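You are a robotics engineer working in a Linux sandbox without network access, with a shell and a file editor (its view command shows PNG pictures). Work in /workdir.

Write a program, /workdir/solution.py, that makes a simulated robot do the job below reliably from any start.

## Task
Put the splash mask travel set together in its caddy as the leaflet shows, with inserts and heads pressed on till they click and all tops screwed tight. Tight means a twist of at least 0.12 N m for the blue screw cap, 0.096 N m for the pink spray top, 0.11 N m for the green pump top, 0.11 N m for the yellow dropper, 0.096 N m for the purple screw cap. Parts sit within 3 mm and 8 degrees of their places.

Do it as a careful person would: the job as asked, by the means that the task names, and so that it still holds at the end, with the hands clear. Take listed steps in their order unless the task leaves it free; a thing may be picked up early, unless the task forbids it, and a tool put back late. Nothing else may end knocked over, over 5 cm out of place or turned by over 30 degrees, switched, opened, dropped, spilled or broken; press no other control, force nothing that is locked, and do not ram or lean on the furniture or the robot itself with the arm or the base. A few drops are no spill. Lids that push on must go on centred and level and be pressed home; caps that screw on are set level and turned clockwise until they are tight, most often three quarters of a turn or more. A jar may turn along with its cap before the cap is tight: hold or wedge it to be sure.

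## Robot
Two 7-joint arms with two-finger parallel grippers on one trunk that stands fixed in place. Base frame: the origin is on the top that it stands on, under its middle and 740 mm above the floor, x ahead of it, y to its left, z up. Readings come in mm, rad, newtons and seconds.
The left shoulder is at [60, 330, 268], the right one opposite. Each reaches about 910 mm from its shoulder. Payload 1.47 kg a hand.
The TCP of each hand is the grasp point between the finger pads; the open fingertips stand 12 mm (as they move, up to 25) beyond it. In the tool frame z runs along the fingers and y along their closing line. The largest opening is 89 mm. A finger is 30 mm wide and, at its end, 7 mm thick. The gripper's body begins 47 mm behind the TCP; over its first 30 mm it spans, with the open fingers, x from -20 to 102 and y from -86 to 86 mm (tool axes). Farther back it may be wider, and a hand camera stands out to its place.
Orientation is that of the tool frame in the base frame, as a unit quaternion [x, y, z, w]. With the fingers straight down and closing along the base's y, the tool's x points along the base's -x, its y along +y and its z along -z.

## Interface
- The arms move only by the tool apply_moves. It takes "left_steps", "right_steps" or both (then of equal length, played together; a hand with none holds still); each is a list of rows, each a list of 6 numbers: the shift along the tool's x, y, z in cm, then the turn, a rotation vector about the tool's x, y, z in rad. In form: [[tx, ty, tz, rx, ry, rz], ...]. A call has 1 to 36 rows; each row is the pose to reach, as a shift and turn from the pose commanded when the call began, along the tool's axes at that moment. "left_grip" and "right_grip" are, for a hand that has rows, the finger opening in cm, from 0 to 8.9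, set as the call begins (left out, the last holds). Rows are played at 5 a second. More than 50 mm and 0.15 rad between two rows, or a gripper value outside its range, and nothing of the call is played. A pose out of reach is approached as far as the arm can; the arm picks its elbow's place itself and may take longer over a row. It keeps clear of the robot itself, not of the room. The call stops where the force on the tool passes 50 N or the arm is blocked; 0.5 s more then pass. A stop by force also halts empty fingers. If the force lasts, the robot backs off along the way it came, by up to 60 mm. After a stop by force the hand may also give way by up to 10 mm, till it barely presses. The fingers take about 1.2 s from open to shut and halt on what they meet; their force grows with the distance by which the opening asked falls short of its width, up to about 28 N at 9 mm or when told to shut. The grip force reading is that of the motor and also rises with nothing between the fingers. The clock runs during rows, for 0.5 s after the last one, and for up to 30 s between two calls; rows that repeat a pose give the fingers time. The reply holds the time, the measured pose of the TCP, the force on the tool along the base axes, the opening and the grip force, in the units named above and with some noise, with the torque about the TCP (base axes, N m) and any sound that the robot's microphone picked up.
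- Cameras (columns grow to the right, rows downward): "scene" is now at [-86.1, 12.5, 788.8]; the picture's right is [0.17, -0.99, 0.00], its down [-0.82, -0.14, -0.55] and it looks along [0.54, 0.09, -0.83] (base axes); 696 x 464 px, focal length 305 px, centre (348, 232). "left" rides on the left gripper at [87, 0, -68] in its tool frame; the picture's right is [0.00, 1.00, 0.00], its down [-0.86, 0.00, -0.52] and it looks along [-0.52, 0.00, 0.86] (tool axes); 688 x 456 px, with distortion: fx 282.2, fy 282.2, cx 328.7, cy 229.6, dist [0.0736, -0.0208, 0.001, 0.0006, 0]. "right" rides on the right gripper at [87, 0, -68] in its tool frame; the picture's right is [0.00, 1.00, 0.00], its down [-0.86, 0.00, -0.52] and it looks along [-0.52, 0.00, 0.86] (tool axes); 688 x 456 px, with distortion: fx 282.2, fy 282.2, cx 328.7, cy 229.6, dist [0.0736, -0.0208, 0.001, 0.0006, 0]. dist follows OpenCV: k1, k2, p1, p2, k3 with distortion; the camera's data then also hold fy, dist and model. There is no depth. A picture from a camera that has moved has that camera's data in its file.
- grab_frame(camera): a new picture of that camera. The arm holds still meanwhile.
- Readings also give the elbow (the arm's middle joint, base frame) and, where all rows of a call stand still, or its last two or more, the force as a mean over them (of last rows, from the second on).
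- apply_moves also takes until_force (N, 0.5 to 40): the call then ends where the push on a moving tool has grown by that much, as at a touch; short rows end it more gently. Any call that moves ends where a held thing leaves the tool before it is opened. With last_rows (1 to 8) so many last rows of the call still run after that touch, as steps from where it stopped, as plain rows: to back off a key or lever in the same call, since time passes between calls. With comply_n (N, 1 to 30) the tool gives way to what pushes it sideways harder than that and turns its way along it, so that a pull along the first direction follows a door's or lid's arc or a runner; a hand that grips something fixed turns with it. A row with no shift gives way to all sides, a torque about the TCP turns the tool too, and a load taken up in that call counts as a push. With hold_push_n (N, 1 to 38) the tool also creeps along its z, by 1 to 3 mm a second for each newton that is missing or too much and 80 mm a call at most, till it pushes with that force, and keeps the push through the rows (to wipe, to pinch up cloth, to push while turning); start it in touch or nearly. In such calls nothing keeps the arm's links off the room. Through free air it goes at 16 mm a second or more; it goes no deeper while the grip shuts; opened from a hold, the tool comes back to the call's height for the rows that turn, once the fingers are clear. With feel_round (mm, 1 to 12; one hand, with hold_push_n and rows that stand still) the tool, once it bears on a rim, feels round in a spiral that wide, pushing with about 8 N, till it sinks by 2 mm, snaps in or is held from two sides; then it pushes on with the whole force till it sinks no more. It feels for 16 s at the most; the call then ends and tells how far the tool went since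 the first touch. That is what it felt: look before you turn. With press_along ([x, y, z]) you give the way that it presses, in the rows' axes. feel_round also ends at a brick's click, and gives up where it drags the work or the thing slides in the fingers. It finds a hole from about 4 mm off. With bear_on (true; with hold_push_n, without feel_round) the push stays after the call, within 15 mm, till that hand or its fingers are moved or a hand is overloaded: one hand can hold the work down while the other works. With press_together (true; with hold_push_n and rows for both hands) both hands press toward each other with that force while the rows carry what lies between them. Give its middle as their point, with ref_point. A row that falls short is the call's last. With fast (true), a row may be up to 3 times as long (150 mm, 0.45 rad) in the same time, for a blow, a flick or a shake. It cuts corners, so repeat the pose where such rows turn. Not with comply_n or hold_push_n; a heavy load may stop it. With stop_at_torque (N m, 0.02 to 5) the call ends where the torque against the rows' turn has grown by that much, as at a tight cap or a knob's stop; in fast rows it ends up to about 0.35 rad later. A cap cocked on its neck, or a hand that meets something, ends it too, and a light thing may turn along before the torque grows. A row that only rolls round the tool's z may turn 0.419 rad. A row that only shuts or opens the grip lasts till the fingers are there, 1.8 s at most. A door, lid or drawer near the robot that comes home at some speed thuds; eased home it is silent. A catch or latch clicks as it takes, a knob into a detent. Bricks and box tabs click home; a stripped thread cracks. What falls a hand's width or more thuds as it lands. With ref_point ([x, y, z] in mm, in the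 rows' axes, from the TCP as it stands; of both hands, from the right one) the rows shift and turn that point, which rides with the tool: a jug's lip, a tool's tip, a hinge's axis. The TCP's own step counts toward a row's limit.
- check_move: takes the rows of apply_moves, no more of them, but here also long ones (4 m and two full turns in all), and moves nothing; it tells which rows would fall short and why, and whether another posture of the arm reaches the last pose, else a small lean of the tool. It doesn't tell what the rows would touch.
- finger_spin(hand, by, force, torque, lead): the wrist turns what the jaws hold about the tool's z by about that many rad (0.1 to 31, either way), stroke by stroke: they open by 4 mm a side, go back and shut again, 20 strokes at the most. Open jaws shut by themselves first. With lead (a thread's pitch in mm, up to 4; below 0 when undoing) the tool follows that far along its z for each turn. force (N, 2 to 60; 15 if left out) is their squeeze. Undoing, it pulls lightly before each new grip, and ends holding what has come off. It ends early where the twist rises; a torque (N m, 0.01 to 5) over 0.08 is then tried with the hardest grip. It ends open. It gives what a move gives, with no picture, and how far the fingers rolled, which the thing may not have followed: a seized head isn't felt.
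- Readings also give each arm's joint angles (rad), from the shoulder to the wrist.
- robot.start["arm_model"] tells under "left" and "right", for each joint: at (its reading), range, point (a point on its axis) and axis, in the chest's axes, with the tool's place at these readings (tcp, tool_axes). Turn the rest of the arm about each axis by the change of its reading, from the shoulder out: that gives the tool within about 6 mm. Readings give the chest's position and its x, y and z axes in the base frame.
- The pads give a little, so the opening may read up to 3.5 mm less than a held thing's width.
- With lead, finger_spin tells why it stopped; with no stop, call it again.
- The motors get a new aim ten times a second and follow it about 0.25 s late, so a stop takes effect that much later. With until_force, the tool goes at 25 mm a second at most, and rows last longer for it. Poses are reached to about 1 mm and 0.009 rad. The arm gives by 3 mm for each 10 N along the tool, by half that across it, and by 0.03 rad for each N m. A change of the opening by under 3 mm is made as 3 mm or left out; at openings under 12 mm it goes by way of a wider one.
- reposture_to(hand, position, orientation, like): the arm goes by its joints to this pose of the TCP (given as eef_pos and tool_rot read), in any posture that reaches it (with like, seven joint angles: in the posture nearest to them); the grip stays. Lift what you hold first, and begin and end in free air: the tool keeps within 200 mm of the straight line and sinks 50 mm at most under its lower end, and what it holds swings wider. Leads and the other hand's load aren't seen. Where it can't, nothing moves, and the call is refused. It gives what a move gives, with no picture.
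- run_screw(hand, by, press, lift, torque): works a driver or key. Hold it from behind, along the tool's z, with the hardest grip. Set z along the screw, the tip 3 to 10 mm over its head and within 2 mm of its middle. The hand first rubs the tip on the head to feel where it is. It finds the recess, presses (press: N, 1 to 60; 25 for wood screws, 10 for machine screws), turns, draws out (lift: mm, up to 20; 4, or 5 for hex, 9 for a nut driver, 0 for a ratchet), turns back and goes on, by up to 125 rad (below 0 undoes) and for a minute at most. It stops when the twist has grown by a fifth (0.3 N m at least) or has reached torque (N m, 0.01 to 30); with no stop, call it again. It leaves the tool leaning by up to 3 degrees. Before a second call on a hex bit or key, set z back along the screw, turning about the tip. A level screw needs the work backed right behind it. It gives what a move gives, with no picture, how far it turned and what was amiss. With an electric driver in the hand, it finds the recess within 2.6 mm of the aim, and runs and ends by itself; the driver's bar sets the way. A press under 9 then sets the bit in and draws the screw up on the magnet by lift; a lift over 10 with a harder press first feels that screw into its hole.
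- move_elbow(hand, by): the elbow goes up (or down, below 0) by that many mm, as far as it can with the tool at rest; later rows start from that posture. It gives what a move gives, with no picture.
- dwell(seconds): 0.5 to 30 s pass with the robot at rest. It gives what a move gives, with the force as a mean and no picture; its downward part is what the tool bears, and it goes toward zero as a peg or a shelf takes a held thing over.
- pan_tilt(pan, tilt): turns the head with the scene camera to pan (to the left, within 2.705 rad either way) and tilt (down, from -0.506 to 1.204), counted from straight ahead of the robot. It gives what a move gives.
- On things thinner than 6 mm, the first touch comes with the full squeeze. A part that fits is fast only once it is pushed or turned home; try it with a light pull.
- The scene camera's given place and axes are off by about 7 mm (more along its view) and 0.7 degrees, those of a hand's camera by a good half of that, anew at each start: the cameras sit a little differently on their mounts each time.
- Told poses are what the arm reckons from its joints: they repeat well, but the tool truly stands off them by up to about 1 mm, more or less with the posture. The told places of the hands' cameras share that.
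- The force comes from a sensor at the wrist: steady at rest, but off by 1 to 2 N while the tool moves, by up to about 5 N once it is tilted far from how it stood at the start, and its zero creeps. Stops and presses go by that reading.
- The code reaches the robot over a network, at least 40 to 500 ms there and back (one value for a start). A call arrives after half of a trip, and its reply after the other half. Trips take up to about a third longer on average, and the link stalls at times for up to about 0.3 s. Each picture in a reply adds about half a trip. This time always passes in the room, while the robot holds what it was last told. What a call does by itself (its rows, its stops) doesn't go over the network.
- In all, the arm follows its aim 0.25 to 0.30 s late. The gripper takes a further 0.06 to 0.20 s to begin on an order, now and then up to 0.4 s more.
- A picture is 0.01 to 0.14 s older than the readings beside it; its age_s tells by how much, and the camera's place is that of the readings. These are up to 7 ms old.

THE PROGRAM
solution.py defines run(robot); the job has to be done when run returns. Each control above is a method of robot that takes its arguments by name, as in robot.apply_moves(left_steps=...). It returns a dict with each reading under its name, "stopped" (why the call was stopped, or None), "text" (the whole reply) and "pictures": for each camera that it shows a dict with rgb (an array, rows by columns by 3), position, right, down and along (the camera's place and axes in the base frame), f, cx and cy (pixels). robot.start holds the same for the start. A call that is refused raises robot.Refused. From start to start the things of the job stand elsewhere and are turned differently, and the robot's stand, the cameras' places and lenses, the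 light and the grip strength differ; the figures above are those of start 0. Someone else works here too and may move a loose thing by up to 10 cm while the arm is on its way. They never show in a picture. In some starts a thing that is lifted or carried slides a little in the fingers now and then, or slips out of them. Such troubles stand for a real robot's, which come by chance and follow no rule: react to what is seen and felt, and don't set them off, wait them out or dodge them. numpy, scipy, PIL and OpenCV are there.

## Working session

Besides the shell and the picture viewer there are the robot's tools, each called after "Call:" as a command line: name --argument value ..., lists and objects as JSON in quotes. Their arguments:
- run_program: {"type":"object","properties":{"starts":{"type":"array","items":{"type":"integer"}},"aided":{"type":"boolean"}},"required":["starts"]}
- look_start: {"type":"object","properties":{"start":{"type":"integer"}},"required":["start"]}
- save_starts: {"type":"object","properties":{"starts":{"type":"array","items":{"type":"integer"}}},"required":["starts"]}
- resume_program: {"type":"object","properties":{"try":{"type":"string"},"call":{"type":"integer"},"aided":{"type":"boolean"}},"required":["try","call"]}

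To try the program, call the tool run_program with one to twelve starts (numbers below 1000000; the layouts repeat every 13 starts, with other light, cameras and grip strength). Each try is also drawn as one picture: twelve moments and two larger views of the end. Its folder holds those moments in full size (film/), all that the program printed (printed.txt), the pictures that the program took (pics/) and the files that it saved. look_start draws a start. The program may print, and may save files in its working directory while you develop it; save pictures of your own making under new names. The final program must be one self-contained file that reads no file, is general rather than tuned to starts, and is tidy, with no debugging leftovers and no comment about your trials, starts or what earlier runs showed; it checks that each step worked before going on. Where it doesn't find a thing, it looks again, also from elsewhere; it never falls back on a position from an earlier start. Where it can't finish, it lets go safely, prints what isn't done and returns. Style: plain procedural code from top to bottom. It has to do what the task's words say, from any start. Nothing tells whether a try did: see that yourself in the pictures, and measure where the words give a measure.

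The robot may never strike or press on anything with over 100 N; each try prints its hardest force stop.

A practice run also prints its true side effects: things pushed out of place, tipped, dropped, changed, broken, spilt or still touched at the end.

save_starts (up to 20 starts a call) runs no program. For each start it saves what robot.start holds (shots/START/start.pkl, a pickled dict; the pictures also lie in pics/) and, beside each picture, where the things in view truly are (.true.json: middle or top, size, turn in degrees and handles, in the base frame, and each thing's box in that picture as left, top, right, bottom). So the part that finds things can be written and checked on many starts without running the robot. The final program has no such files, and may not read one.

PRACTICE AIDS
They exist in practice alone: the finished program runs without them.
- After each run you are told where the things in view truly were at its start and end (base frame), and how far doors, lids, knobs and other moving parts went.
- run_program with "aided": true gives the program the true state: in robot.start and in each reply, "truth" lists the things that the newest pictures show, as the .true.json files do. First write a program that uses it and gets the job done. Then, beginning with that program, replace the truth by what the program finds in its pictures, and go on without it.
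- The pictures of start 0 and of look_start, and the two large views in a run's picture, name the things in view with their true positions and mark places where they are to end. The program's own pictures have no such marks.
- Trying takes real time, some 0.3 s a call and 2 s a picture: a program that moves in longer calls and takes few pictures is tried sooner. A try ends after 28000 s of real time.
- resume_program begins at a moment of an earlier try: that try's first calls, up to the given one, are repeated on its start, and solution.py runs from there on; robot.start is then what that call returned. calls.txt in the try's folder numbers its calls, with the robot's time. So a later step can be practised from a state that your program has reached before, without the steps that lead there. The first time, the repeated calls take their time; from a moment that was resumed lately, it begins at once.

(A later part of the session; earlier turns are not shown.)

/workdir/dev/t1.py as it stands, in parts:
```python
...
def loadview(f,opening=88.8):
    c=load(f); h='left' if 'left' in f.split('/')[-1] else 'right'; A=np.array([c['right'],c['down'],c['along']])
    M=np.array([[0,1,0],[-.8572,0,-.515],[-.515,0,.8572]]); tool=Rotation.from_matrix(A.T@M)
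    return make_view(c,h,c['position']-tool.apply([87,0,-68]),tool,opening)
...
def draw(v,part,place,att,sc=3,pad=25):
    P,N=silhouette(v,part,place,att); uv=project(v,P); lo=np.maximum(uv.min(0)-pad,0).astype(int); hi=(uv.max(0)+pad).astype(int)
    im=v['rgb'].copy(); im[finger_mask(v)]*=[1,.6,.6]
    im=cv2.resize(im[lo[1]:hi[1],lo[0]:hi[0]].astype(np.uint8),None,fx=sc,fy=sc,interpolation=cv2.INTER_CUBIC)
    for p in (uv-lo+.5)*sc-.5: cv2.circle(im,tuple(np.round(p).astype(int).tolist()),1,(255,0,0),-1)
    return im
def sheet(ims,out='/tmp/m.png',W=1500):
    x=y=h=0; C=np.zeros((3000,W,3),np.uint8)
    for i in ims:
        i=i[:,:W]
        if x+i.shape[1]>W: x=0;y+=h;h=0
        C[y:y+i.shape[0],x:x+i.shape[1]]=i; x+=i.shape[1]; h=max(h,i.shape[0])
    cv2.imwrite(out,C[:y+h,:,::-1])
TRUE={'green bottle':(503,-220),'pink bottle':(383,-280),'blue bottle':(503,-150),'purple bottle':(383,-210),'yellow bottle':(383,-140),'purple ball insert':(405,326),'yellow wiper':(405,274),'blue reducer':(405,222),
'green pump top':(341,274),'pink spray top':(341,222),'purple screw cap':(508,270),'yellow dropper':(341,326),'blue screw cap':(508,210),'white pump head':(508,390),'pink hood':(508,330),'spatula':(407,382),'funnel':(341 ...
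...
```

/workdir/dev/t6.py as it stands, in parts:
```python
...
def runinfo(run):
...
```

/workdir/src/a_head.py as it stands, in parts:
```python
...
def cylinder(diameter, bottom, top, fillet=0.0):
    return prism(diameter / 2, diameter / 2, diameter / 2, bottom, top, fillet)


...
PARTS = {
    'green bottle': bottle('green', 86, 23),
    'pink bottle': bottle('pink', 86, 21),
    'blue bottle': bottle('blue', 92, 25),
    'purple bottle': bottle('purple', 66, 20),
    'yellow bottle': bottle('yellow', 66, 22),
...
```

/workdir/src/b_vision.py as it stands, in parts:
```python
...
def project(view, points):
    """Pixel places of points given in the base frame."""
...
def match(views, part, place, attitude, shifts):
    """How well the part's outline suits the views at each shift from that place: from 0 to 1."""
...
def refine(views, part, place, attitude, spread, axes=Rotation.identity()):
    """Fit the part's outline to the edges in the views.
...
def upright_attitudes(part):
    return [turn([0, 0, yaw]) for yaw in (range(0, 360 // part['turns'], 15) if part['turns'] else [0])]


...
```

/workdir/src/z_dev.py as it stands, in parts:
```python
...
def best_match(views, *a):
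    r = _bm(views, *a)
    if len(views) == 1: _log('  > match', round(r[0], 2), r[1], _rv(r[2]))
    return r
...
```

```bash
cd /workdir && cat runs/012*/log.txt | sed 's/cmd \[[^]]*\]//' | cut -c1-200
```

```text
4.6 travel  err [-0.1 -0.2 -0.1] rot [0.23 0.11 0.  ]
6.2 dwell  err [-0.1  0.   0. ] rot [0.23 0.11 0.  ]
7.0 [0, 0, -40] n1 s0 {}  err [ 0.1 -0.2  0.9] rot [0.23 0.11 0.  ]
8.6 dwell  err [-0.4  0.1  0.3] rot [0.23 0.11 0.  ]
9.6 [0, 0, -8] n1 s0 {'until_force': 8}  err [ 0.2  0.  -0.2] rot [0.23 0.11 0.  ]
10.4 [0, 0, -5] n1 s0 {'until_force': 8}  err [ 0.2 -0.1  0.2] rot [0.23 0.11 0.  ]
11.8 [0, 0, -5] n2 s2 {}  err [0.1 0.1 0.1] rot [0.23 0.11 0.  ]
13.3 [0, 0, 0] n1 s3 {}  err [0.1 0.1 0.2] rot [0.23 0.11 0.  ]
14.1 [1, 0, 0] n1 s0 {}  err [0.1 0.3 0. ] rot [0.23 0.11 0.  ]
14.9 [1, 0, 0] n1 s0 {}  err [ 0.4 -0.3 -0.4] rot [0.23 0.11 0.  ]
15.8 [-1, 0, 0] n1 s0 {}  err [ 0.2  0.5 -0.1] rot [0.23 0.11 0.  ]
16.6 [-1, 0, 0] n1 s0 {}  err [ 0.   0.1 -0.1] rot [0.23 0.11 0.  ]
17.5 [0, 1, 0] n1 s0 {}  err [-0.2  0.3 -0.2] rot [0.23 0.11 0.  ]
18.3 [0, 1, 0] n1 s0 {}  err [-0.1  0.3 -0.3] rot [0.23 0.11 0.  ]
19.1 [0, -2, 0] n1 s0 {}  err [ 0.4  0.1 -0.1] rot [0.23 0.11 0.  ]
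20.0 [0, 0, 0] n1 s0 {}  err [ 0.3  0.3 -0.1] rot [0.23 0.11 0.  ]
20.8 [0, 0, -3] n1 s0 {}  err [ 0.2  0.3 -0.6] rot [0.23 0.23 0.  ]
21.7 [0, 0, -3] n1 s0 {}  err [0.1 0.5 0.2] rot [0.23 0.23 0.  ]
22.5 [0, 0, -3] n1 s0 {}  err [ 0.4 -0.4 -0.2] rot [0.23 0.11 0.  ]
24.4 [0, 0, -12] n6 s0 {'until_force': 8}  err [ 0.3 -0.1 -0.2] rot [0.23 0.11 0.  ]
25.2 [0, 0, 3] n1 s0 {}  err [0.3 0.  0.2] rot [0.23 0.11 0.  ]
26.0 [0, 0, -3] n1 s0 {}  err [ 0.4  0.  -0.2] rot [0.23 0.11 0.  ]
27.0 [0, 0, 30] n1 s0 {}  err [ 0.2 -0.1 -0.3] rot [ 0.11 -0.    0.  ]
29.6 [0, 0, -20] n10 s0 {}  err [ 0.   0.1 -0.2] rot [ 0.11 -0.    0.  ]
30.4 [0.5, 0, -3] n1 s0 {}  err [-0.6 -0.1  0. ] rot [ 0.11 -0.    0.  ]
31.3 [0.5, 0, -3] n1 s0 {}  err [ 0.1  0.1 -0.1] rot [ 0.11 -0.    0.  ]
32.1 [0, 0.5, -3] n1 s0 {}  err [ 0.2 -0.5 -0.5] rot [ 0.11 -0.    0.  ]
35.7 travel  err [ 0.1 -0.3 -0.3] rot [0.11 0.03 0.13]
37.3 dwell  err [ 0.1 -0.3 -0.3] rot [0.11 0.03 0.13]
38.1 [0, 0, -40] n1 s0 {}  err [-0.1 -0.1 -0.1] rot [0.05 0.25 0.13]
39.7 dwell  err [ 0.1 -0.1  0.3] rot [0.11 0.03 0.13]
41.5 [0, 0, -8] n1 s0 {'until_force': 8}  err [ 0.1 -0.4  0.3] rot [0.11 0.03 0.13]
42.3 [0, 0, -5] n1 s0 {'until_force': 8}  err [ 0.1 -0.5 -0.5] rot [0.08 0.14 0.13]
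43.8 [0, 0, -5] n2 s2 {}  err [ 0.2 -0.1  0. ] rot [0.11 0.03 0.13]
45.2 [0, 0, 0] n1 s3 {}  err [ 0.2 -0.1  0.2] rot [0.11 0.03 0.13]
46.0 [1, 0, 0] n1 s0 {}  err [0.1 0.  0. ] rot [0.11 0.03 0.13]
46.9 [1, 0, 0] n1 s0 {}  err [ 0.2  0.3 -0.2] rot [0.11 0.03 0.13]
47.7 [-1, 0, 0] n1 s0 {}  err [ 0.1  0.2 -0.1] rot [0.11 0.03 0.13]
48.5 [-1, 0, 0] n1 s0 {}  err [ 0.3 -0.3 -0.1] rot [0.11 0.03 0.13]
49.4 [0, 1, 0] n1 s0 {}  err [ 0.1 -0.1 -0.2] rot [0.11 0.03 0.13]
50.2 [0, 1, 0] n1 s0 {}  err [ 0.  -0.4 -0.4] rot [0.11 0.03 0.13]
51.1 [0, -2, 0] n1 s0 {}  err [ 0.2 -0.2 -0.3] rot [0.11 0.03 0.13]
51.9 [0, 0, 0] n1 s0 {}  err [ 0.2 -0.1 -0.2] rot [0.11 0.03 0.13]
52.7 [0, 0, -3] n1 s0 {}  err [ 0.2 -0.2  0.6] rot [0.08 0.14 0.13]
53.6 [0, 0, -3] n1 s0 {}  err [-0.1 -0.1  0.3] rot [0.11 0.03 0.13]
54.4 [0, 0, -3] n1 s0 {}  err [ 0.  -0.2  0.3] rot [0.11 0.03 0.13]
56.2 [0, 0, -12] n6 s0 {'until_force': 8}  err [-0.2  0.  -0.2] rot [0.08 0.14 0.13]
57.1 [0, 0, 3] n1 s0 {}  err [-0.2 -0.1 -0.4] rot [0.11 0.03 0.13]
57.9 [0, 0, -3] n1 s0 {}  err [-0.5  0.1  0.4] rot [0.08 0.14 0.13]
58.8 [0, 0, 30] n1 s0 {}  err [0.6 0.1 0.6] rot [ 0.03 -0.11  0.27]
61.4 [0, 0, -20] n10 s0 {}  err [0.2 0.  0.1] rot [0.08 0.14 0.13]
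62.2 [0.5, 0, -3] n1 s0 {}  err [-0.2  0.1 -0.1] rot [0.08 0.14 0.13]
63.1 [0.5, 0, -3] n1 s0 {}  err [ 0.4  0.  -0.1] rot [0.08 0.14 0.13]
63.9 [0, 0.5, -3] n1 s0 {}  err [ 0.3 -0.4 -0.2] rot [0.08 0.14 0.13]
68.0 travel  err [-0.2  0.8  0.1] rot [-0.09 -0.07  0.05]
69.5 dwell  err [-0.3  0.8  0.1] rot [-0.09 -0.07  0.05]
71.2 [0, 0, -40] n1 s0 {}  err [0.3 0.1 0.5] rot [-0.09 -0.07  0.05]
72.8 dwell  err [0.3 0.1 0.4] rot [-0.09 -0.07  0.05]
73.7 [0, 0, -8] n1 s0 {'until_force': 8}  err [ 0.4 -0.5  0.1] rot [-0.09 -0.07  0.05]
74.6 [0, 0, -5] n1 s0 {'until_force': 8}  err [ 0.2 -0.2  0.4] rot [-0.09 -0.07  0.05]
76.0 [0, 0, -5] n2 s2 {}  err [ 0.3  0.1 -0.2] rot [-0.09 -0.07  0.05]
77.4 [0, 0, 0] n1 s3 {}  err [ 0.3  0.  -0.1] rot [-0.09 -0.07  0.05]
78.3 [1, 0, 0] n1 s0 {}  err [0.2 0.4 0.1] rot [-0.09 -0.07  0.05]
79.1 [1, 0, 0] n1 s0 {}  err [ 0.4  0.5 -0.1] rot [-0.09 -0.07  0.05]
80.0 [-1, 0, 0] n1 s0 {}  err [ 0.4  0.2 -0.2] rot [-0.09 -0.07  0.05]
80.8 [-1, 0, 0] n1 s0 {}  err [ 0.2  0.  -0.2] rot [-0.09 -0.07  0.05]
81.6 [0, 1, 0] n1 s0 {}  err [ 0.1 -0.1 -0.3] rot [-0.09 -0.07  0.05]
82.5 [0, 1, 0] n1 s0 {}  err [-0.1  0.   0. ] rot [-0.09 -0.07  0.05]
83.3 [0, -2, 0] n1 s0 {}  err [ 0.3  0.1 -0.3] rot [-0.09 -0.07  0.05]
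84.2 [0, 0, 0] n1 s0 {}  err [ 0.4  0.2 -0.2] rot [-0.09 -0.07  0.05]
85.0 [0, 0, -3] n1 s0 {}  err [0.3 0.3 0.5] rot [-0.09 -0.07  0.05]
85.8 [0, 0, -3] n1 s0 {}  err [ 0.5 -0.1  0.7] rot [-0.09 -0.07  0.05]
86.7 [0, 0, -3] n1 s0 {}  err [0.6 0.  0.3] rot [-0.09 -0.07  0.05]
88.5 [0, 0, -12] n6 s0 {'until_force': 8}  err [ 0.1 -0.2  0.1] rot [-0.09 -0.07  0.05]
89.3 [0, 0, 3] n1 s0 {}  err [ 0.3 -0.3  0.5] rot [-0.03 -0.16  0.05]
90.2 [0, 0, -3] n1 s0 {}  err [ 0.2  0.  -0.2] rot [-0.09 -0.07  0.05]
91.0 [0, 0, 30] n1 s0 {}  err [-0.4 -0.3  0.1] rot [-0.03 -0.16  0.05]
93.7 [0, 0, -20] n10 s0 {}  err [-0.1 -0.1 -0.3] rot [-0.09 -0.07  0.05]
94.5 [0.5, 0, -3] n1 s0 {}  err [-0.1 -0.1 -0.1] rot [-0.09 -0.07  0.05]
95.3 [0.5, 0, -3] n1 s0 {}  err [ 0.5 -0.1  0.5] rot [-0.09 -0.07  0.05]
96.2 [0, 0.5, -3] n1 s0 {}  err [ 0.   0.4 -0.1] rot [-0.09 -0.07  0.05]
time: 96.2
left_eef_pos: [413.0, -34.1, 141.9]
left_tool_rot: [0.819, 0.574, 0.0, 0.001]
left_force: [0.5, 0.0, 0.2]
left_torque: [0.01, 0.07, 0.01]
left_opening: 88.7
left_grip_force: 0.0
left_joint angles: [0.815, 0.22, -0.014, 2.026, 0.002, 0.894, 2.023]
left_elbow: [139.8, 247.1, 541.8]
right_eef_pos: [549.6, -330.5, 312.4]
right_tool_rot: [0.0, 1.0, 0.0, 0.0]
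right_force: [0.0, -0.2, 0.0]
right_torque: [0.04, 0.0, -0.01]
right_opening: 88.7
right_grip_force: 0.1
right_joint angles: [1.833, -0.641, -1.422, 1.721, -0.634, 1.538, -2.672]
right_elbow: [154.0, -479.8, 508.1]
left joints allow a turn about the tool's z of: [5.236, -1.047]
chest position: [0.3, -0.0, 268.1]
chest axes: [[1.0, 0.0, 0.0], [0.0, 1.0, 0.0], [0.0, 0.0, 1.0]]
head pan, tilt: [0.262, 0.81]
```

```bash
cd /workdir; awk '/===== spatula/,/===== funnel/' runs/011_start1/log.txt | cut -c1-170 | head -60; cat > dev/t7.py <<'E'
from t6 import *
ims=[]
for run in sys.argv[2:]:
    pics,cal=runinfo(run); dy=-100 if int(run.split('start')[1])%13 in (1,7,9) else 0
    name=sys.argv[1]; part=PARTS[name]
    for p in [p for p in pics if p['name']==name][:3]:
        v=loadview(p['f'],p['op']); pl=np.r_[np.array(TRUE[name])+[0,dy],part['rest']+(50 if name=='spatula' else 9)]
        if abs(p['op']-part['width'])<2: pl=v['tcp']+v['tool'].apply([0,0,30])
        u=project(v,pl).astype(int); r=55
        im=np.pad(v['rgb'],((r,r),(r,r),(0,0)))[u[1]:u[1]+2*r,u[0]:u[0]+2*r]
        ims.append(cv2.resize(np.clip(im*1.3,0,255).astype(np.uint8),None,fx=3,fy=3,interpolation=cv2.INTER_CUBIC))
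sheet(ims,W=1000)
E
cd dev && python3 t7.py spatula 011_start1 011_start2 011_start4
```

```text
===== spatula
  > choose_yaws [ 90.   179.89] cpu0.0
416 687.3 repo l [408.5, 367.0, 176.1] yaw-270.2 F [0.0, 0.0, 0.1] Tz 0.02 op 31.0 j1 0.70  
      J left [0.705, -0.475, -0.768, 2.525, -0.386, 1.002, -1.361]
417 688.5 appl l [408.1, 367.2, 176.0] yaw-270.2 F [-0.1, -0.1, 0.1] Tz 0.03 op 40.0 j1 0.70 {'left_grip': 4.0} 
418 PIC {'camera': 'left'}
  > match 0.4 [408.5 280.   44. ] [  0.   0. 105.]
  > refine (array([408.97, 279.8 ,  44.  ]), array([ 0.29,  0.08, 89.21]), 'true', ([407.0, 282.0, 84.0], 90.0, 2)) cpu0.0
  > choose_yaws [269.21 179.89] cpu0.0
419 693.6 repo l [408.7, 280.1, 175.7] yaw-90.8 F [0.0, 0.1, -0.2] Tz 0.02 op 40.0 j1 0.46  
      J left [0.459, -0.349, -0.304, 2.534, -0.131, 0.944, 1.806]
420 695.1 appl l [409.1, 279.5, 157.4] yaw-90.9 F [-0.2, 0.2, -0.2] Tz 0.02 op 18.0 j1 0.46 {'left_grip': 1.8} 
421 PIC {'camera': 'left'}
  > match 0.39 [408.97 273.8   44.  ] [ 0.29  0.08 89.21]
  > pick ('spatula', None) cpu0.2
  > choose_yaws [269.21 179.89] cpu0.0
422 696.5 appl l [409.2, 279.6, 176.0] yaw-90.9 F [-0.5, 0.1, 0.1] Tz 0.02 op 18.0 j1 0.45  
423 698.5 repo l [407.9, 187.4, 176.2] yaw-90.9 F [-0.2, 0.3, -0.2] Tz 0.03 op 18.0 j1 0.54  
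      J left [0.541, -0.253, -0.147, 2.459, -0.049, 0.93, 1.986]
424 700.7 appl l [407.9, 187.4, 176.2] yaw-90.9 F [0.1, 0.3, -0.3] Tz 0.03 op 40.0 j1 0.54 {'left_grip': 4.0} 
425 PIC {'camera': 'left'}
  > match 0.68 [408.97 279.8   44.  ] [ 0.29  0.08 89.21]
  > refine (array([407.63, 279.78,  44.  ]), array([ 1.36,  1.07, 89.7 ]), 'true', ([407.0, 282.0, 84.0], 90.0, 2)) cpu0.0
  > choose_yaws [269.7  179.89] cpu0.0
426 702.6 appl l [406.7, 279.3, 176.0] yaw-90.5 F [-0.1, 0.5, 0.3] Tz 0.03 op 40.0 j1 0.42  
427 704.2 appl l [408.9, 279.5, 156.5] yaw-90.2 F [-0.3, 0.0, -0.1] Tz 0.02 op 18.0 j1 0.41 {'left_grip': 1.8} 
428 PIC {'camera': 'left'}
  > match 0.44 [407.63 273.78  44.  ] [ 1.36  1.07 89.7 ]
  > pick ('spatula', None) cpu0.2
  > choose_yaws [269.7  179.89] cpu0.0
429 705.6 appl l [408.6, 279.9, 176.2] yaw-90.2 F [-0.2, 0.1, 0.2] Tz 0.02 op 18.0 j1 0.41  
430 707.6 repo l [407.4, 188.1, 176.2] yaw-90.4 F [-0.2, 0.1, 0.0] Tz 0.03 op 18.0 j1 0.54  
      J left [0.541, -0.257, -0.148, 2.463, -0.047, 0.93, 1.99]
431 709.8 appl l [407.2, 186.9, 176.3] yaw-90.4 F [0.1, -0.2, -0.1] Tz 0.02 op 40.0 j1 0.54 {'left_grip': 4.0} 
432 PIC {'camera': 'left'}
  > match 0.73 [407.63 281.28  44.  ] [ 1.36  1.07 89.7 ]
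  > refine (array([407.88, 283.45,  44.  ]), array([ 2.46, -0.14, 90.04]), 'true', ([407.0, 282.0, 84.0], 90.0, 2)) cpu0.0
  > choose_yaws [ 90.03 179.89] cpu0.0
433 714.8 repo l [407.9, 283.1, 175.7] yaw-270.2 F [-0.3, 0.0, -0.1] Tz 0.03 op 40.0 j1 0.92  
      J left [0.915, -0.459, -0.738, 2.527, -0.368, 0.993, -1.136]
434 716.3 appl l [408.0, 283.3, 157.6] yaw-270.0 F [-0.5, 0.4, 0.3] Tz 0.03 op 18.0 j1 0.93 {'left_grip': 1.8} 
435 PIC {'camera': 'left'}
  > match 0.41 [406.38 281.95  44.  ] [ 2.46 -0.14 90.04]
  > refine (array([406.55, 282.32,  44.  ]), array([ 2.49,  0.26, 88.9 ]), 'true', ([407.0, 282.0, 84.0], 90.0, 2)) cpu0.1
436 717.9 appl l [407.3, 282.0, 152.0] yaw-270.8 F [-0.1, 0.1, 0.2] Tz 0.03 op 18.0 j1 0.93  
437 719.5 appl l [407.0, 282.6, 132.2] yaw-271.3 F [-0.3, 0.1, -0.3] Tz 0.03 op 18.0 j1 0.93 {'until_force': 8} 
438 720.5 appl l [406.7, 281.6, 129.2] yaw-270.8 F [-0.2, 0.2, 0.0] Tz 0.02 op 18.0 j1 0.94 {'until_force': 8} 
439 722.1 appl l [406.7, 281.6, 129.1] yaw-270.8 F [-0.1, 0.2, 0.1] Tz 0.03 op 4.0 j1 0.94 {'left_grip': 0.0} 
   held cream spatula [-0.39  0.58 45.1 ] tilt 0 yaw 90.0
440 723.6 appl l [406.2, 281.1, 235.3] yaw-270.8 F [-0.2, -0.2, -0.2] Tz 0.02 op 0.0 j1 0.89  ['stopped in row 3 (left hand): the held thing left the tool; the comman']
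EV SLID 440 723.6 cream spatula (array([-0.39,  0.58, 45.1 ]), 0) -> [ -1.28   3.22 151.3 ] tilt 4 at [403. 282.  84.] op 0.0
  > pick ('spatula', np.float64(179.89321352490632)) cpu0.2
441 726.6 repo l [443.0, 28.1, 235.7] yaw-180.2 F [-0.1, 0.1, -0.1] Tz 0.03 op 0.0 j1 0.89  
      J left [0.894, 0.056, -0.229, 1.957, 0.009, 1.129, 0.658]
EV SLID 441 726.6 cream spatula (array([ -1.28,   3.22, 151.3 ]), 4) -> [ -41.93 -253.43  151.96] tilt 4 at [403. 282.  84.] op 0.0
  > fit_part ('spatula', False) cpu0.0
  > choose_yaws [268.89 179.89] cpu0.0
442 729.1 repo l [404.6, 195.3, 176.3] yaw-91.1 F [-0.1, -0.1, 0.0] Tz 0.03 op 0.0 j1 0.55  
      J left [0.553, -0.274, -0.175, 2.478, -0.059, 0.934, 1.972]
EV SLID 442 729.1 cream spatula (array([ -41.93, -253.43,  151.96]), 4) -> [86.65 -3.58 92.29] tilt 4 at [403. 282.  84.] op 0.0
```

View /tmp/m.png

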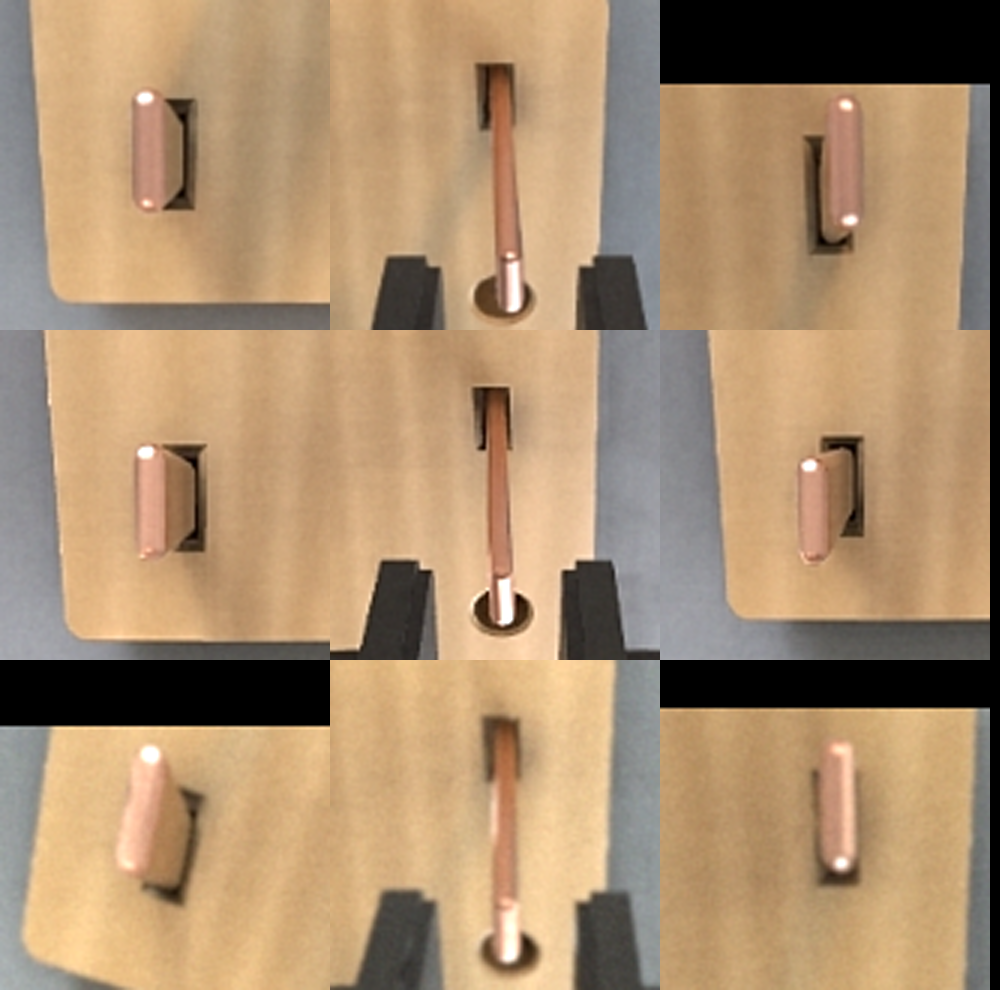

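```bash
cd /workdir && for s in 1 2 4; do awk '/===== white pump/,/===== pink hood/' runs/011_start$s/log.txt | grep -E "match|refine|held|SLID|choose|snap" | cut -c1-170; done; cd dev; sed -i 's/r=55/r=45/; s/fx=3,fy=3/fx=4,fy=4/; s/W=1000/W=1100/; s/im\*1.3/im*1.1/' t7.py; python3 t7.py "white pump head" 011_start1 011_start2 011_start4
```

```text
  > choose_yaws [180.   179.89] cpu0.0
  > match 0.77 [509.  287.5   8. ] [0. 0. 0.]
  > refine (array([508.9 , 287.81,   8.  ]), array([0.  , 0.  , 0.02]), 'true', '') cpu0.0
  > choose_yaws [180.02 179.89] cpu0.0
  > match 0.35 [508.9  287.81   8.  ] [0.   0.   0.02]
  > refine (array([509.  , 287.93,   8.  ]), array([ 0.  ,  0.  , -0.34]), 'true', '') cpu0.0
390 651.5 appl l [413.9, -14.0, 144.3] yaw-180.0 F [-2.8, 3.3, 14.6] Tz 0.1 op 18.0 j1 0.77 {'hold_push_n': 15} ['heard: snap']
  > choose_yaws [180.  179.9] cpu0.0
  > match 0.66 [507.5 389.5   8. ] [0. 0. 0.]
  > refine (array([508.07, 390.15,   8.  ]), array([ 0.  ,  0.  , -4.47]), 'true', '') cpu0.0
  > choose_yaws [175.53 179.9 ] cpu0.0
  > match 0.43 [508.07 390.15   8.  ] [0. 0. 0.]
  > refine (array([508.11, 390.3 ,   8.  ]), array([ 0.  ,  0.  , -4.34]), 'true', '') cpu0.0
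397 615.9 appl l [413.6, 88.0, 144.7] yaw-180.0 F [-2.9, 0.4, 14.3] Tz 0.05 op 17.5 j1 0.91 {'hold_push_n': 15} ['heard: snap', 'stops so far: 1']
  > choose_yaws [180.   179.94] cpu0.0
  > match 0.59 [509. 391.   8.] [0. 0. 0.]
  > refine (array([509.57, 390.52,   8.  ]), array([ 0.  ,  0.  , -0.31]), 'true', '') cpu0.0
  > choose_yaws [179.69 179.94] cpu0.0
  > match 0.39 [509.57 390.52   8.  ] [0. 0. 0.]
  > refine (array([509.43, 390.6 ,   8.  ]), array([ 0.  ,  0.  , -0.32]), 'true', '') cpu0.0
405 614.5 appl l [415.4, 87.9, 145.1] yaw-179.5 F [-1.9, 1.7, 15.3] Tz 0.07 op 18.0 j1 0.85 {'hold_push_n': 15} ['heard: snap']
```

View /tmp/m.png

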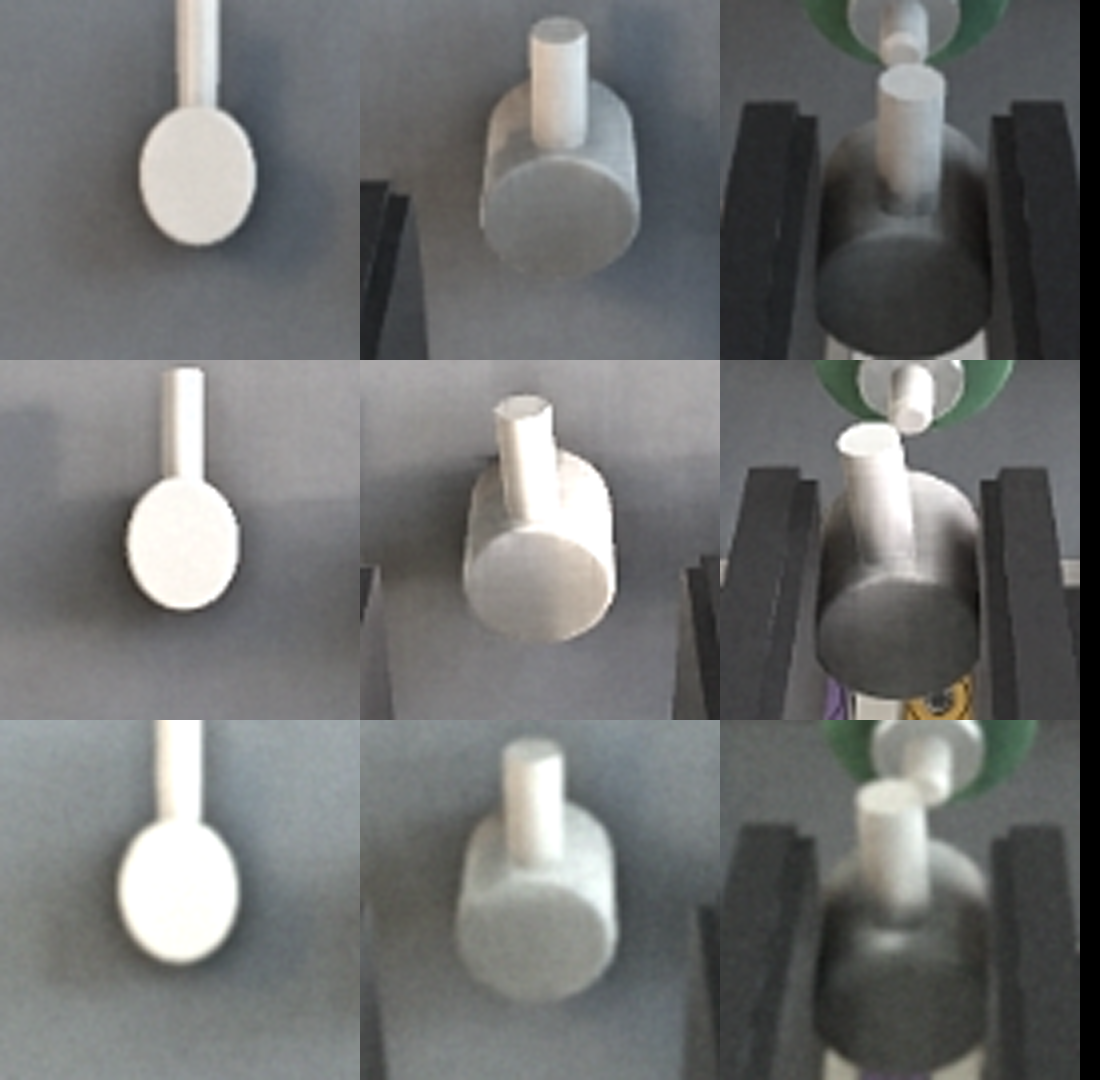

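```bash
cd /workdir/dev && cat > t8.py <<'E'
from t6 import *
name='white pump head'; part=PARTS[name]; ims=[]
def nozzle(r,z,x0,x1):
    a=np.linspace(0,2*np.pi,20,endpoint=False)
    return np.vstack([np.c_[np.full(20,x),r*np.cos(a),z+r*np.sin(a)] for x in (x0,x1)])
for run in ['011_start1','011_start2','011_start4']:
    pics,cal=runinfo(run); dy=-100 if int(run.split('start')[1])%13 in (1,7,9) else 0
    V=[loadview(p['f'],p['op']) for p in pics if p['name']==name][:2]
    for r,z,x1 in ((2.8,14,23),(3,14,23),(3.2,14,23),(3,14,24),(3,13,23)):
        part['body']=[cylinder(18,0,18,.3),nozzle(r,z,7,x1)]
        s,pl,at=best_match(V[:1],part,np.r_[np.array(TRUE[name])+[0,dy],8],upright_attitudes(part),6)
        a=refine(V[:1],part,pl,at,[5,5,0,0,0,10]); b=refine(V,part,*a,[5,5,0,0,0,10])
        print(run,r,z,x1,'%.2f'%s,a[0],a[1].as_rotvec(degrees=True)[2].round(1),b[0],b[1].as_rotvec(degrees=True)[2].round(1), match(V[1:],part,*b,np.zeros((1,3))))
        if (r,z,x1)==(3,14,23): ims+=[draw(v,part,*b,sc=5,pad=8) for v in V]
sheet(ims,W=1500)
E
python3 t8.py
```

```text
011_start1 2.8 14 23 0.55 [508.91 287.81   8.  ] 0.1 [508.96 287.92   8.  ] -0.3 [0.35]
011_start1 3 14 23 0.56 [508.89 287.81   8.  ] 0.0 [508.93 287.89   8.  ] -0.2 [0.36]
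011_start1 3.2 14 23 0.56 [508.87 287.81   8.  ] 0.0 [508.93 287.87   8.  ] -0.1 [0.36]
011_start1 3 14 24 0.55 [508.91 287.81   8.  ] 0.0 [508.89 287.88   8.  ] -0.1 [0.35]
011_start1 3 13 23 0.56 [508.89 287.81   8.  ] 0.0 [508.86 287.88   8.  ] -0.1 [0.35]
011_start2 2.8 14 23 0.75 [508.07 390.14   8.  ] -4.2 [508.05 390.3    8.  ] -4.1 [0.37]
011_start2 3 14 23 0.75 [508.07 390.15   8.  ] -0.4 [508.09 390.31   8.  ] -0.6 [0.43]
011_start2 3.2 14 23 0.73 [508.07 390.14   8.  ] -5.6 [508.04 390.27   8.  ] -5.4 [0.35]
011_start2 3 14 24 0.72 [508.09 390.14   8.  ] -5.0 [508.03 390.29   8.  ] -4.7 [0.34]
011_start2 3 13 23 0.76 [508.06 390.15   8.  ] -0.6 [507.96 390.31   8.  ] -0.7 [0.42]
011_start4 2.8 14 23 0.71 [509.59 390.51   8.  ] -0.5 [509.56 390.59   8.  ] -0.4 [0.38]
011_start4 3 14 23 0.73 [509.56 390.49   8.  ] -0.2 [509.56 390.56   8.  ] -0.2 [0.38]
011_start4 3.2 14 23 0.76 [509.55 390.48   8.  ] -0.1 [509.52 390.55   8.  ] -0.2 [0.39]
011_start4 3 14 24 0.73 [509.57 390.5    8.  ] -0.2 [509.58 390.56   8.  ] -0.1 [0.36]
011_start4 3 13 23 0.73 [509.55 390.5    8.  ] -0.1 [509.58 390.57   8.  ] -0.1 [0.37]
```

View /tmp/m.png

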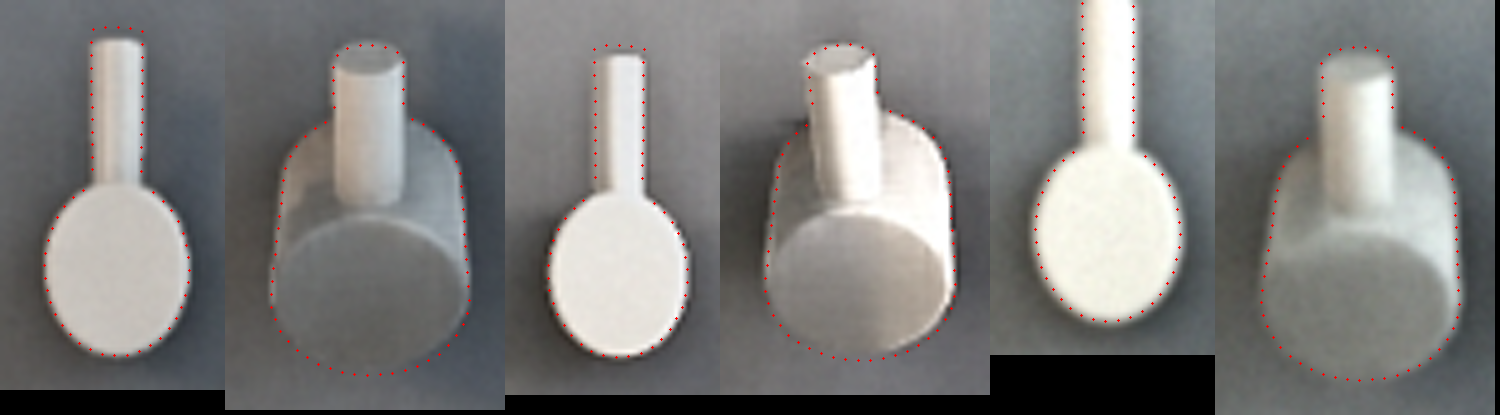

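```bash
cd /workdir && grep -rhoE "stopped in row[^']*" runs/*/printed.txt | sed -E 's/[0-9]+(\.[0-9]+)?/N/g' | sort | uniq -c | sort -rn | head -12 | cut -c1-400; awk '/===== pink spray/,/===== purple screw/' runs/011_start4/log.txt | cut -c1-210 | sed -n 18,60p
```

```text
     20 stopped in row N (right hand): the force on the tool changed by as much as was asked; the commanded pose now lies on the row
     17 stopped in row N (left hand): the force on the tool changed by as much as was asked; the commanded pose now lies on the row
      6 stopped in row N (left hand): the torque grew by the amount asked; the commanded pose is now the measured one
      2 stopped in row N (right hand): the arm was blocked (upper arm on something outside); the commanded pose is now the measured one
      2 stopped in row N (right hand): the arm was blocked (forearm on something outside); the commanded pose is now the measured one
247 337.1 appl l [341.9, 221.9, 92.0] yaw-179.8 F [0.8, 0.2, 0.6] Tz 0.02 op 28.1 j1 1.15 {'left_grip': 0.0} 
   held pink spray top [-0.96 -0.17 32.  ] tilt 0 yaw 90.0
248 338.5 appl l [341.8, 222.3, 217.6] yaw-179.8 F [0.7, 0.4, 0.2] Tz 0.01 op 28.1 j1 1.10  
  > pick ('pink spray top', np.float64(180.0)) cpu0.2
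249 341.4 repo l [413.8, 27.1, 217.6] yaw-71.8 F [1.0, 0.4, 0.3] Tz 0.01 op 28.1 j1 0.84  
      J left [0.841, -0.005, -0.134, 2.079, 0.003, 1.063, 2.595]
250 PIC {'camera': 'left'}
251 342.4 appl l [413.3, 28.1, 194.2] yaw-71.7 F [1.0, 0.5, 0.6] Tz 0.01 op 28.1 j1 0.84  
252 343.3 appl l [413.1, 28.0, 186.5] yaw-71.2 F [0.7, 0.4, 0.3] Tz 0.01 op 28.1 j1 0.84 {'until_force': 8} 
253 344.1 appl l [413.7, 27.0, 182.0] yaw-71.7 F [0.6, 0.7, 0.3] Tz 0.02 op 28.1 j1 0.84 {'until_force': 8} 
254 346.5 appl l [413.6, 27.6, 139.4] yaw-71.7 F [1.1, 0.4, 0.2] Tz 0.01 op 28.1 j1 0.83 {'until_force': 8} 
255 347.3 appl l [413.9, 27.4, 133.8] yaw-71.7 F [0.7, 0.6, 0.5] Tz 0.01 op 28.1 j1 0.83 {'until_force': 8} 
256 348.6 appl l [414.1, 26.6, 128.8] yaw-71.3 F [0.1, 0.9, 1.2] Tz 0.01 op 28.1 j1 0.83 {'until_force': 7} ['stopped in row 4 (left hand): the force on the tool changed by as much']
257 349.9 appl l [413.7, 26.6, 128.4] yaw-71.3 F [0.2, 0.6, 1.4] Tz 0.0 op 28.1 j1 0.83 {'until_force': 7} ['stopped in row 3 (left hand): the force on the tool changed by as much']
258 351.1 appl l [413.3, 26.8, 127.6] yaw-71.8 F [-0.7, 0.9, 0.3] Tz 0.01 op 28.1 j1 0.83 {'until_force': 7} ['stopped in row 3 (left hand): the force on the tool changed by as much']
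EV MOVED 258 351.1 pink travel bottle [413.0, 26.0, 59.0] -> [413.  26.  66.] yaw 90.0 tilt 0 L [413.3, 26.8, 127.6] R [400.9, -399.7, 279.8]
259 368.7 appl l [411.6, 27.6, 119.5] yaw-73.2 F [1.9, 0.7, 7.0] Tz 0.01 op 28.1 j1 0.82 {'hold_push_n': 14, 'feel_round': 3} ['the left tool went since the first touch: [-2.1, 1.2, -1.4]']
EV MOVED 259 368.7 pink travel bottle [413.0, 26.0, 66.0] -> [412.  27.  59.] yaw 91.0 tilt 0 L [411.6, 27.6, 119.5] R [400.9, -399.7, 279.9]
260 369.5 appl l [410.0, 28.5, 119.7] yaw-72.3 F [3.9, -0.2, 0.6] Tz 0.0 op 28.1 j1 0.82  
  > lower -1.2 cpu0.1
261 373.2 appl l [409.4, 27.3, 118.6] yaw-221.3 F [1.2, 0.2, 5.2] Tz 0.02 op 28.1 j1 0.63 {'stop_at_torque': 0.08} 
262 376.4 appl l [409.7, 28.3, 117.4] yaw-9.9 F [2.1, 0.9, 5.2] Tz 0.03 op 28.1 j1 0.43 {'stop_at_torque': 0.08} 
263 378.1 appl l [409.7, 28.4, 117.5] yaw-10.0 F [0.6, 0.7, 0.4] Tz 0.0 op 36.0 j1 0.43 {'left_grip': 3.6} 
264 381.5 appl l [408.1, 28.5, 114.5] yaw-72.6 F [0.6, 0.6, 0.4] Tz 0.0 op 36.0 j1 0.72  
265 382.3 appl l [414.2, 27.4, 117.7] yaw-71.6 F [0.7, 0.2, 0.8] Tz 0.0 op 36.0 j1 0.71  
266 383.6 appl l [413.3, 27.5, 117.7] yaw-71.6 F [0.7, 0.0, 1.0] Tz -0.01 op 28.1 j1 0.71 {'left_grip': 0.0} 
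   held pink spray top [ 0.69 -0.06 31.7 ] tilt 0 yaw -99.0
267 388.0 appl l [413.6, 27.8, 116.7] yaw-220.9 F [-1.6, 0.1, 1.1] Tz 0.02 op 28.1 j1 0.51 {'stop_at_torque': 0.08} 
268 389.4 appl l [413.6, 27.7, 116.2] yaw-266.7 F [-1.8, 1.2, 1.0] Tz 0.0 op 28.1 j1 0.45 {'stop_at_torque': 0.08} 
269 391.5 appl l [413.3, 27.3, 116.2] yaw-300.0 F [0.4, 0.7, 1.0] Tz 0.0 op 28.1 j1 0.40 {'stop_at_torque': 0.08} ['stopped in row 7 (left hand): the torque grew by the amount asked; the']
270 392.6 appl l [412.8, 27.4, 116.0] yaw-302.9 F [-0.1, 0.3, 1.0] Tz 0.06 op 28.1 j1 0.39  
271 393.6 appl l [412.9, 27.5, 115.9] yaw-305.7 F [0.3, 0.5, 0.7] Tz 0.13 op 28.1 j1 0.39  
272 394.6 appl l [412.9, 27.4, 115.9] yaw-308.6 F [0.4, 0.3, 0.6] Tz 0.16 op 28.1 j1 0.39  
273 396.1 appl l [412.9, 27.4, 115.9] yaw-308.7 F [0.7, 0.4, 0.5] Tz 0.0 op 36.0 j1 0.39 {'left_grip': 3.6} 
274 397.1 appl l [413.0, 27.3, 166.8] yaw-308.7 F [0.5, 0.4, 0.7] Tz 0.0 op 36.0 j1 0.38  
  > fit_part ('pink spray top', np.True_) cpu0.2
===== purple screw cap
```

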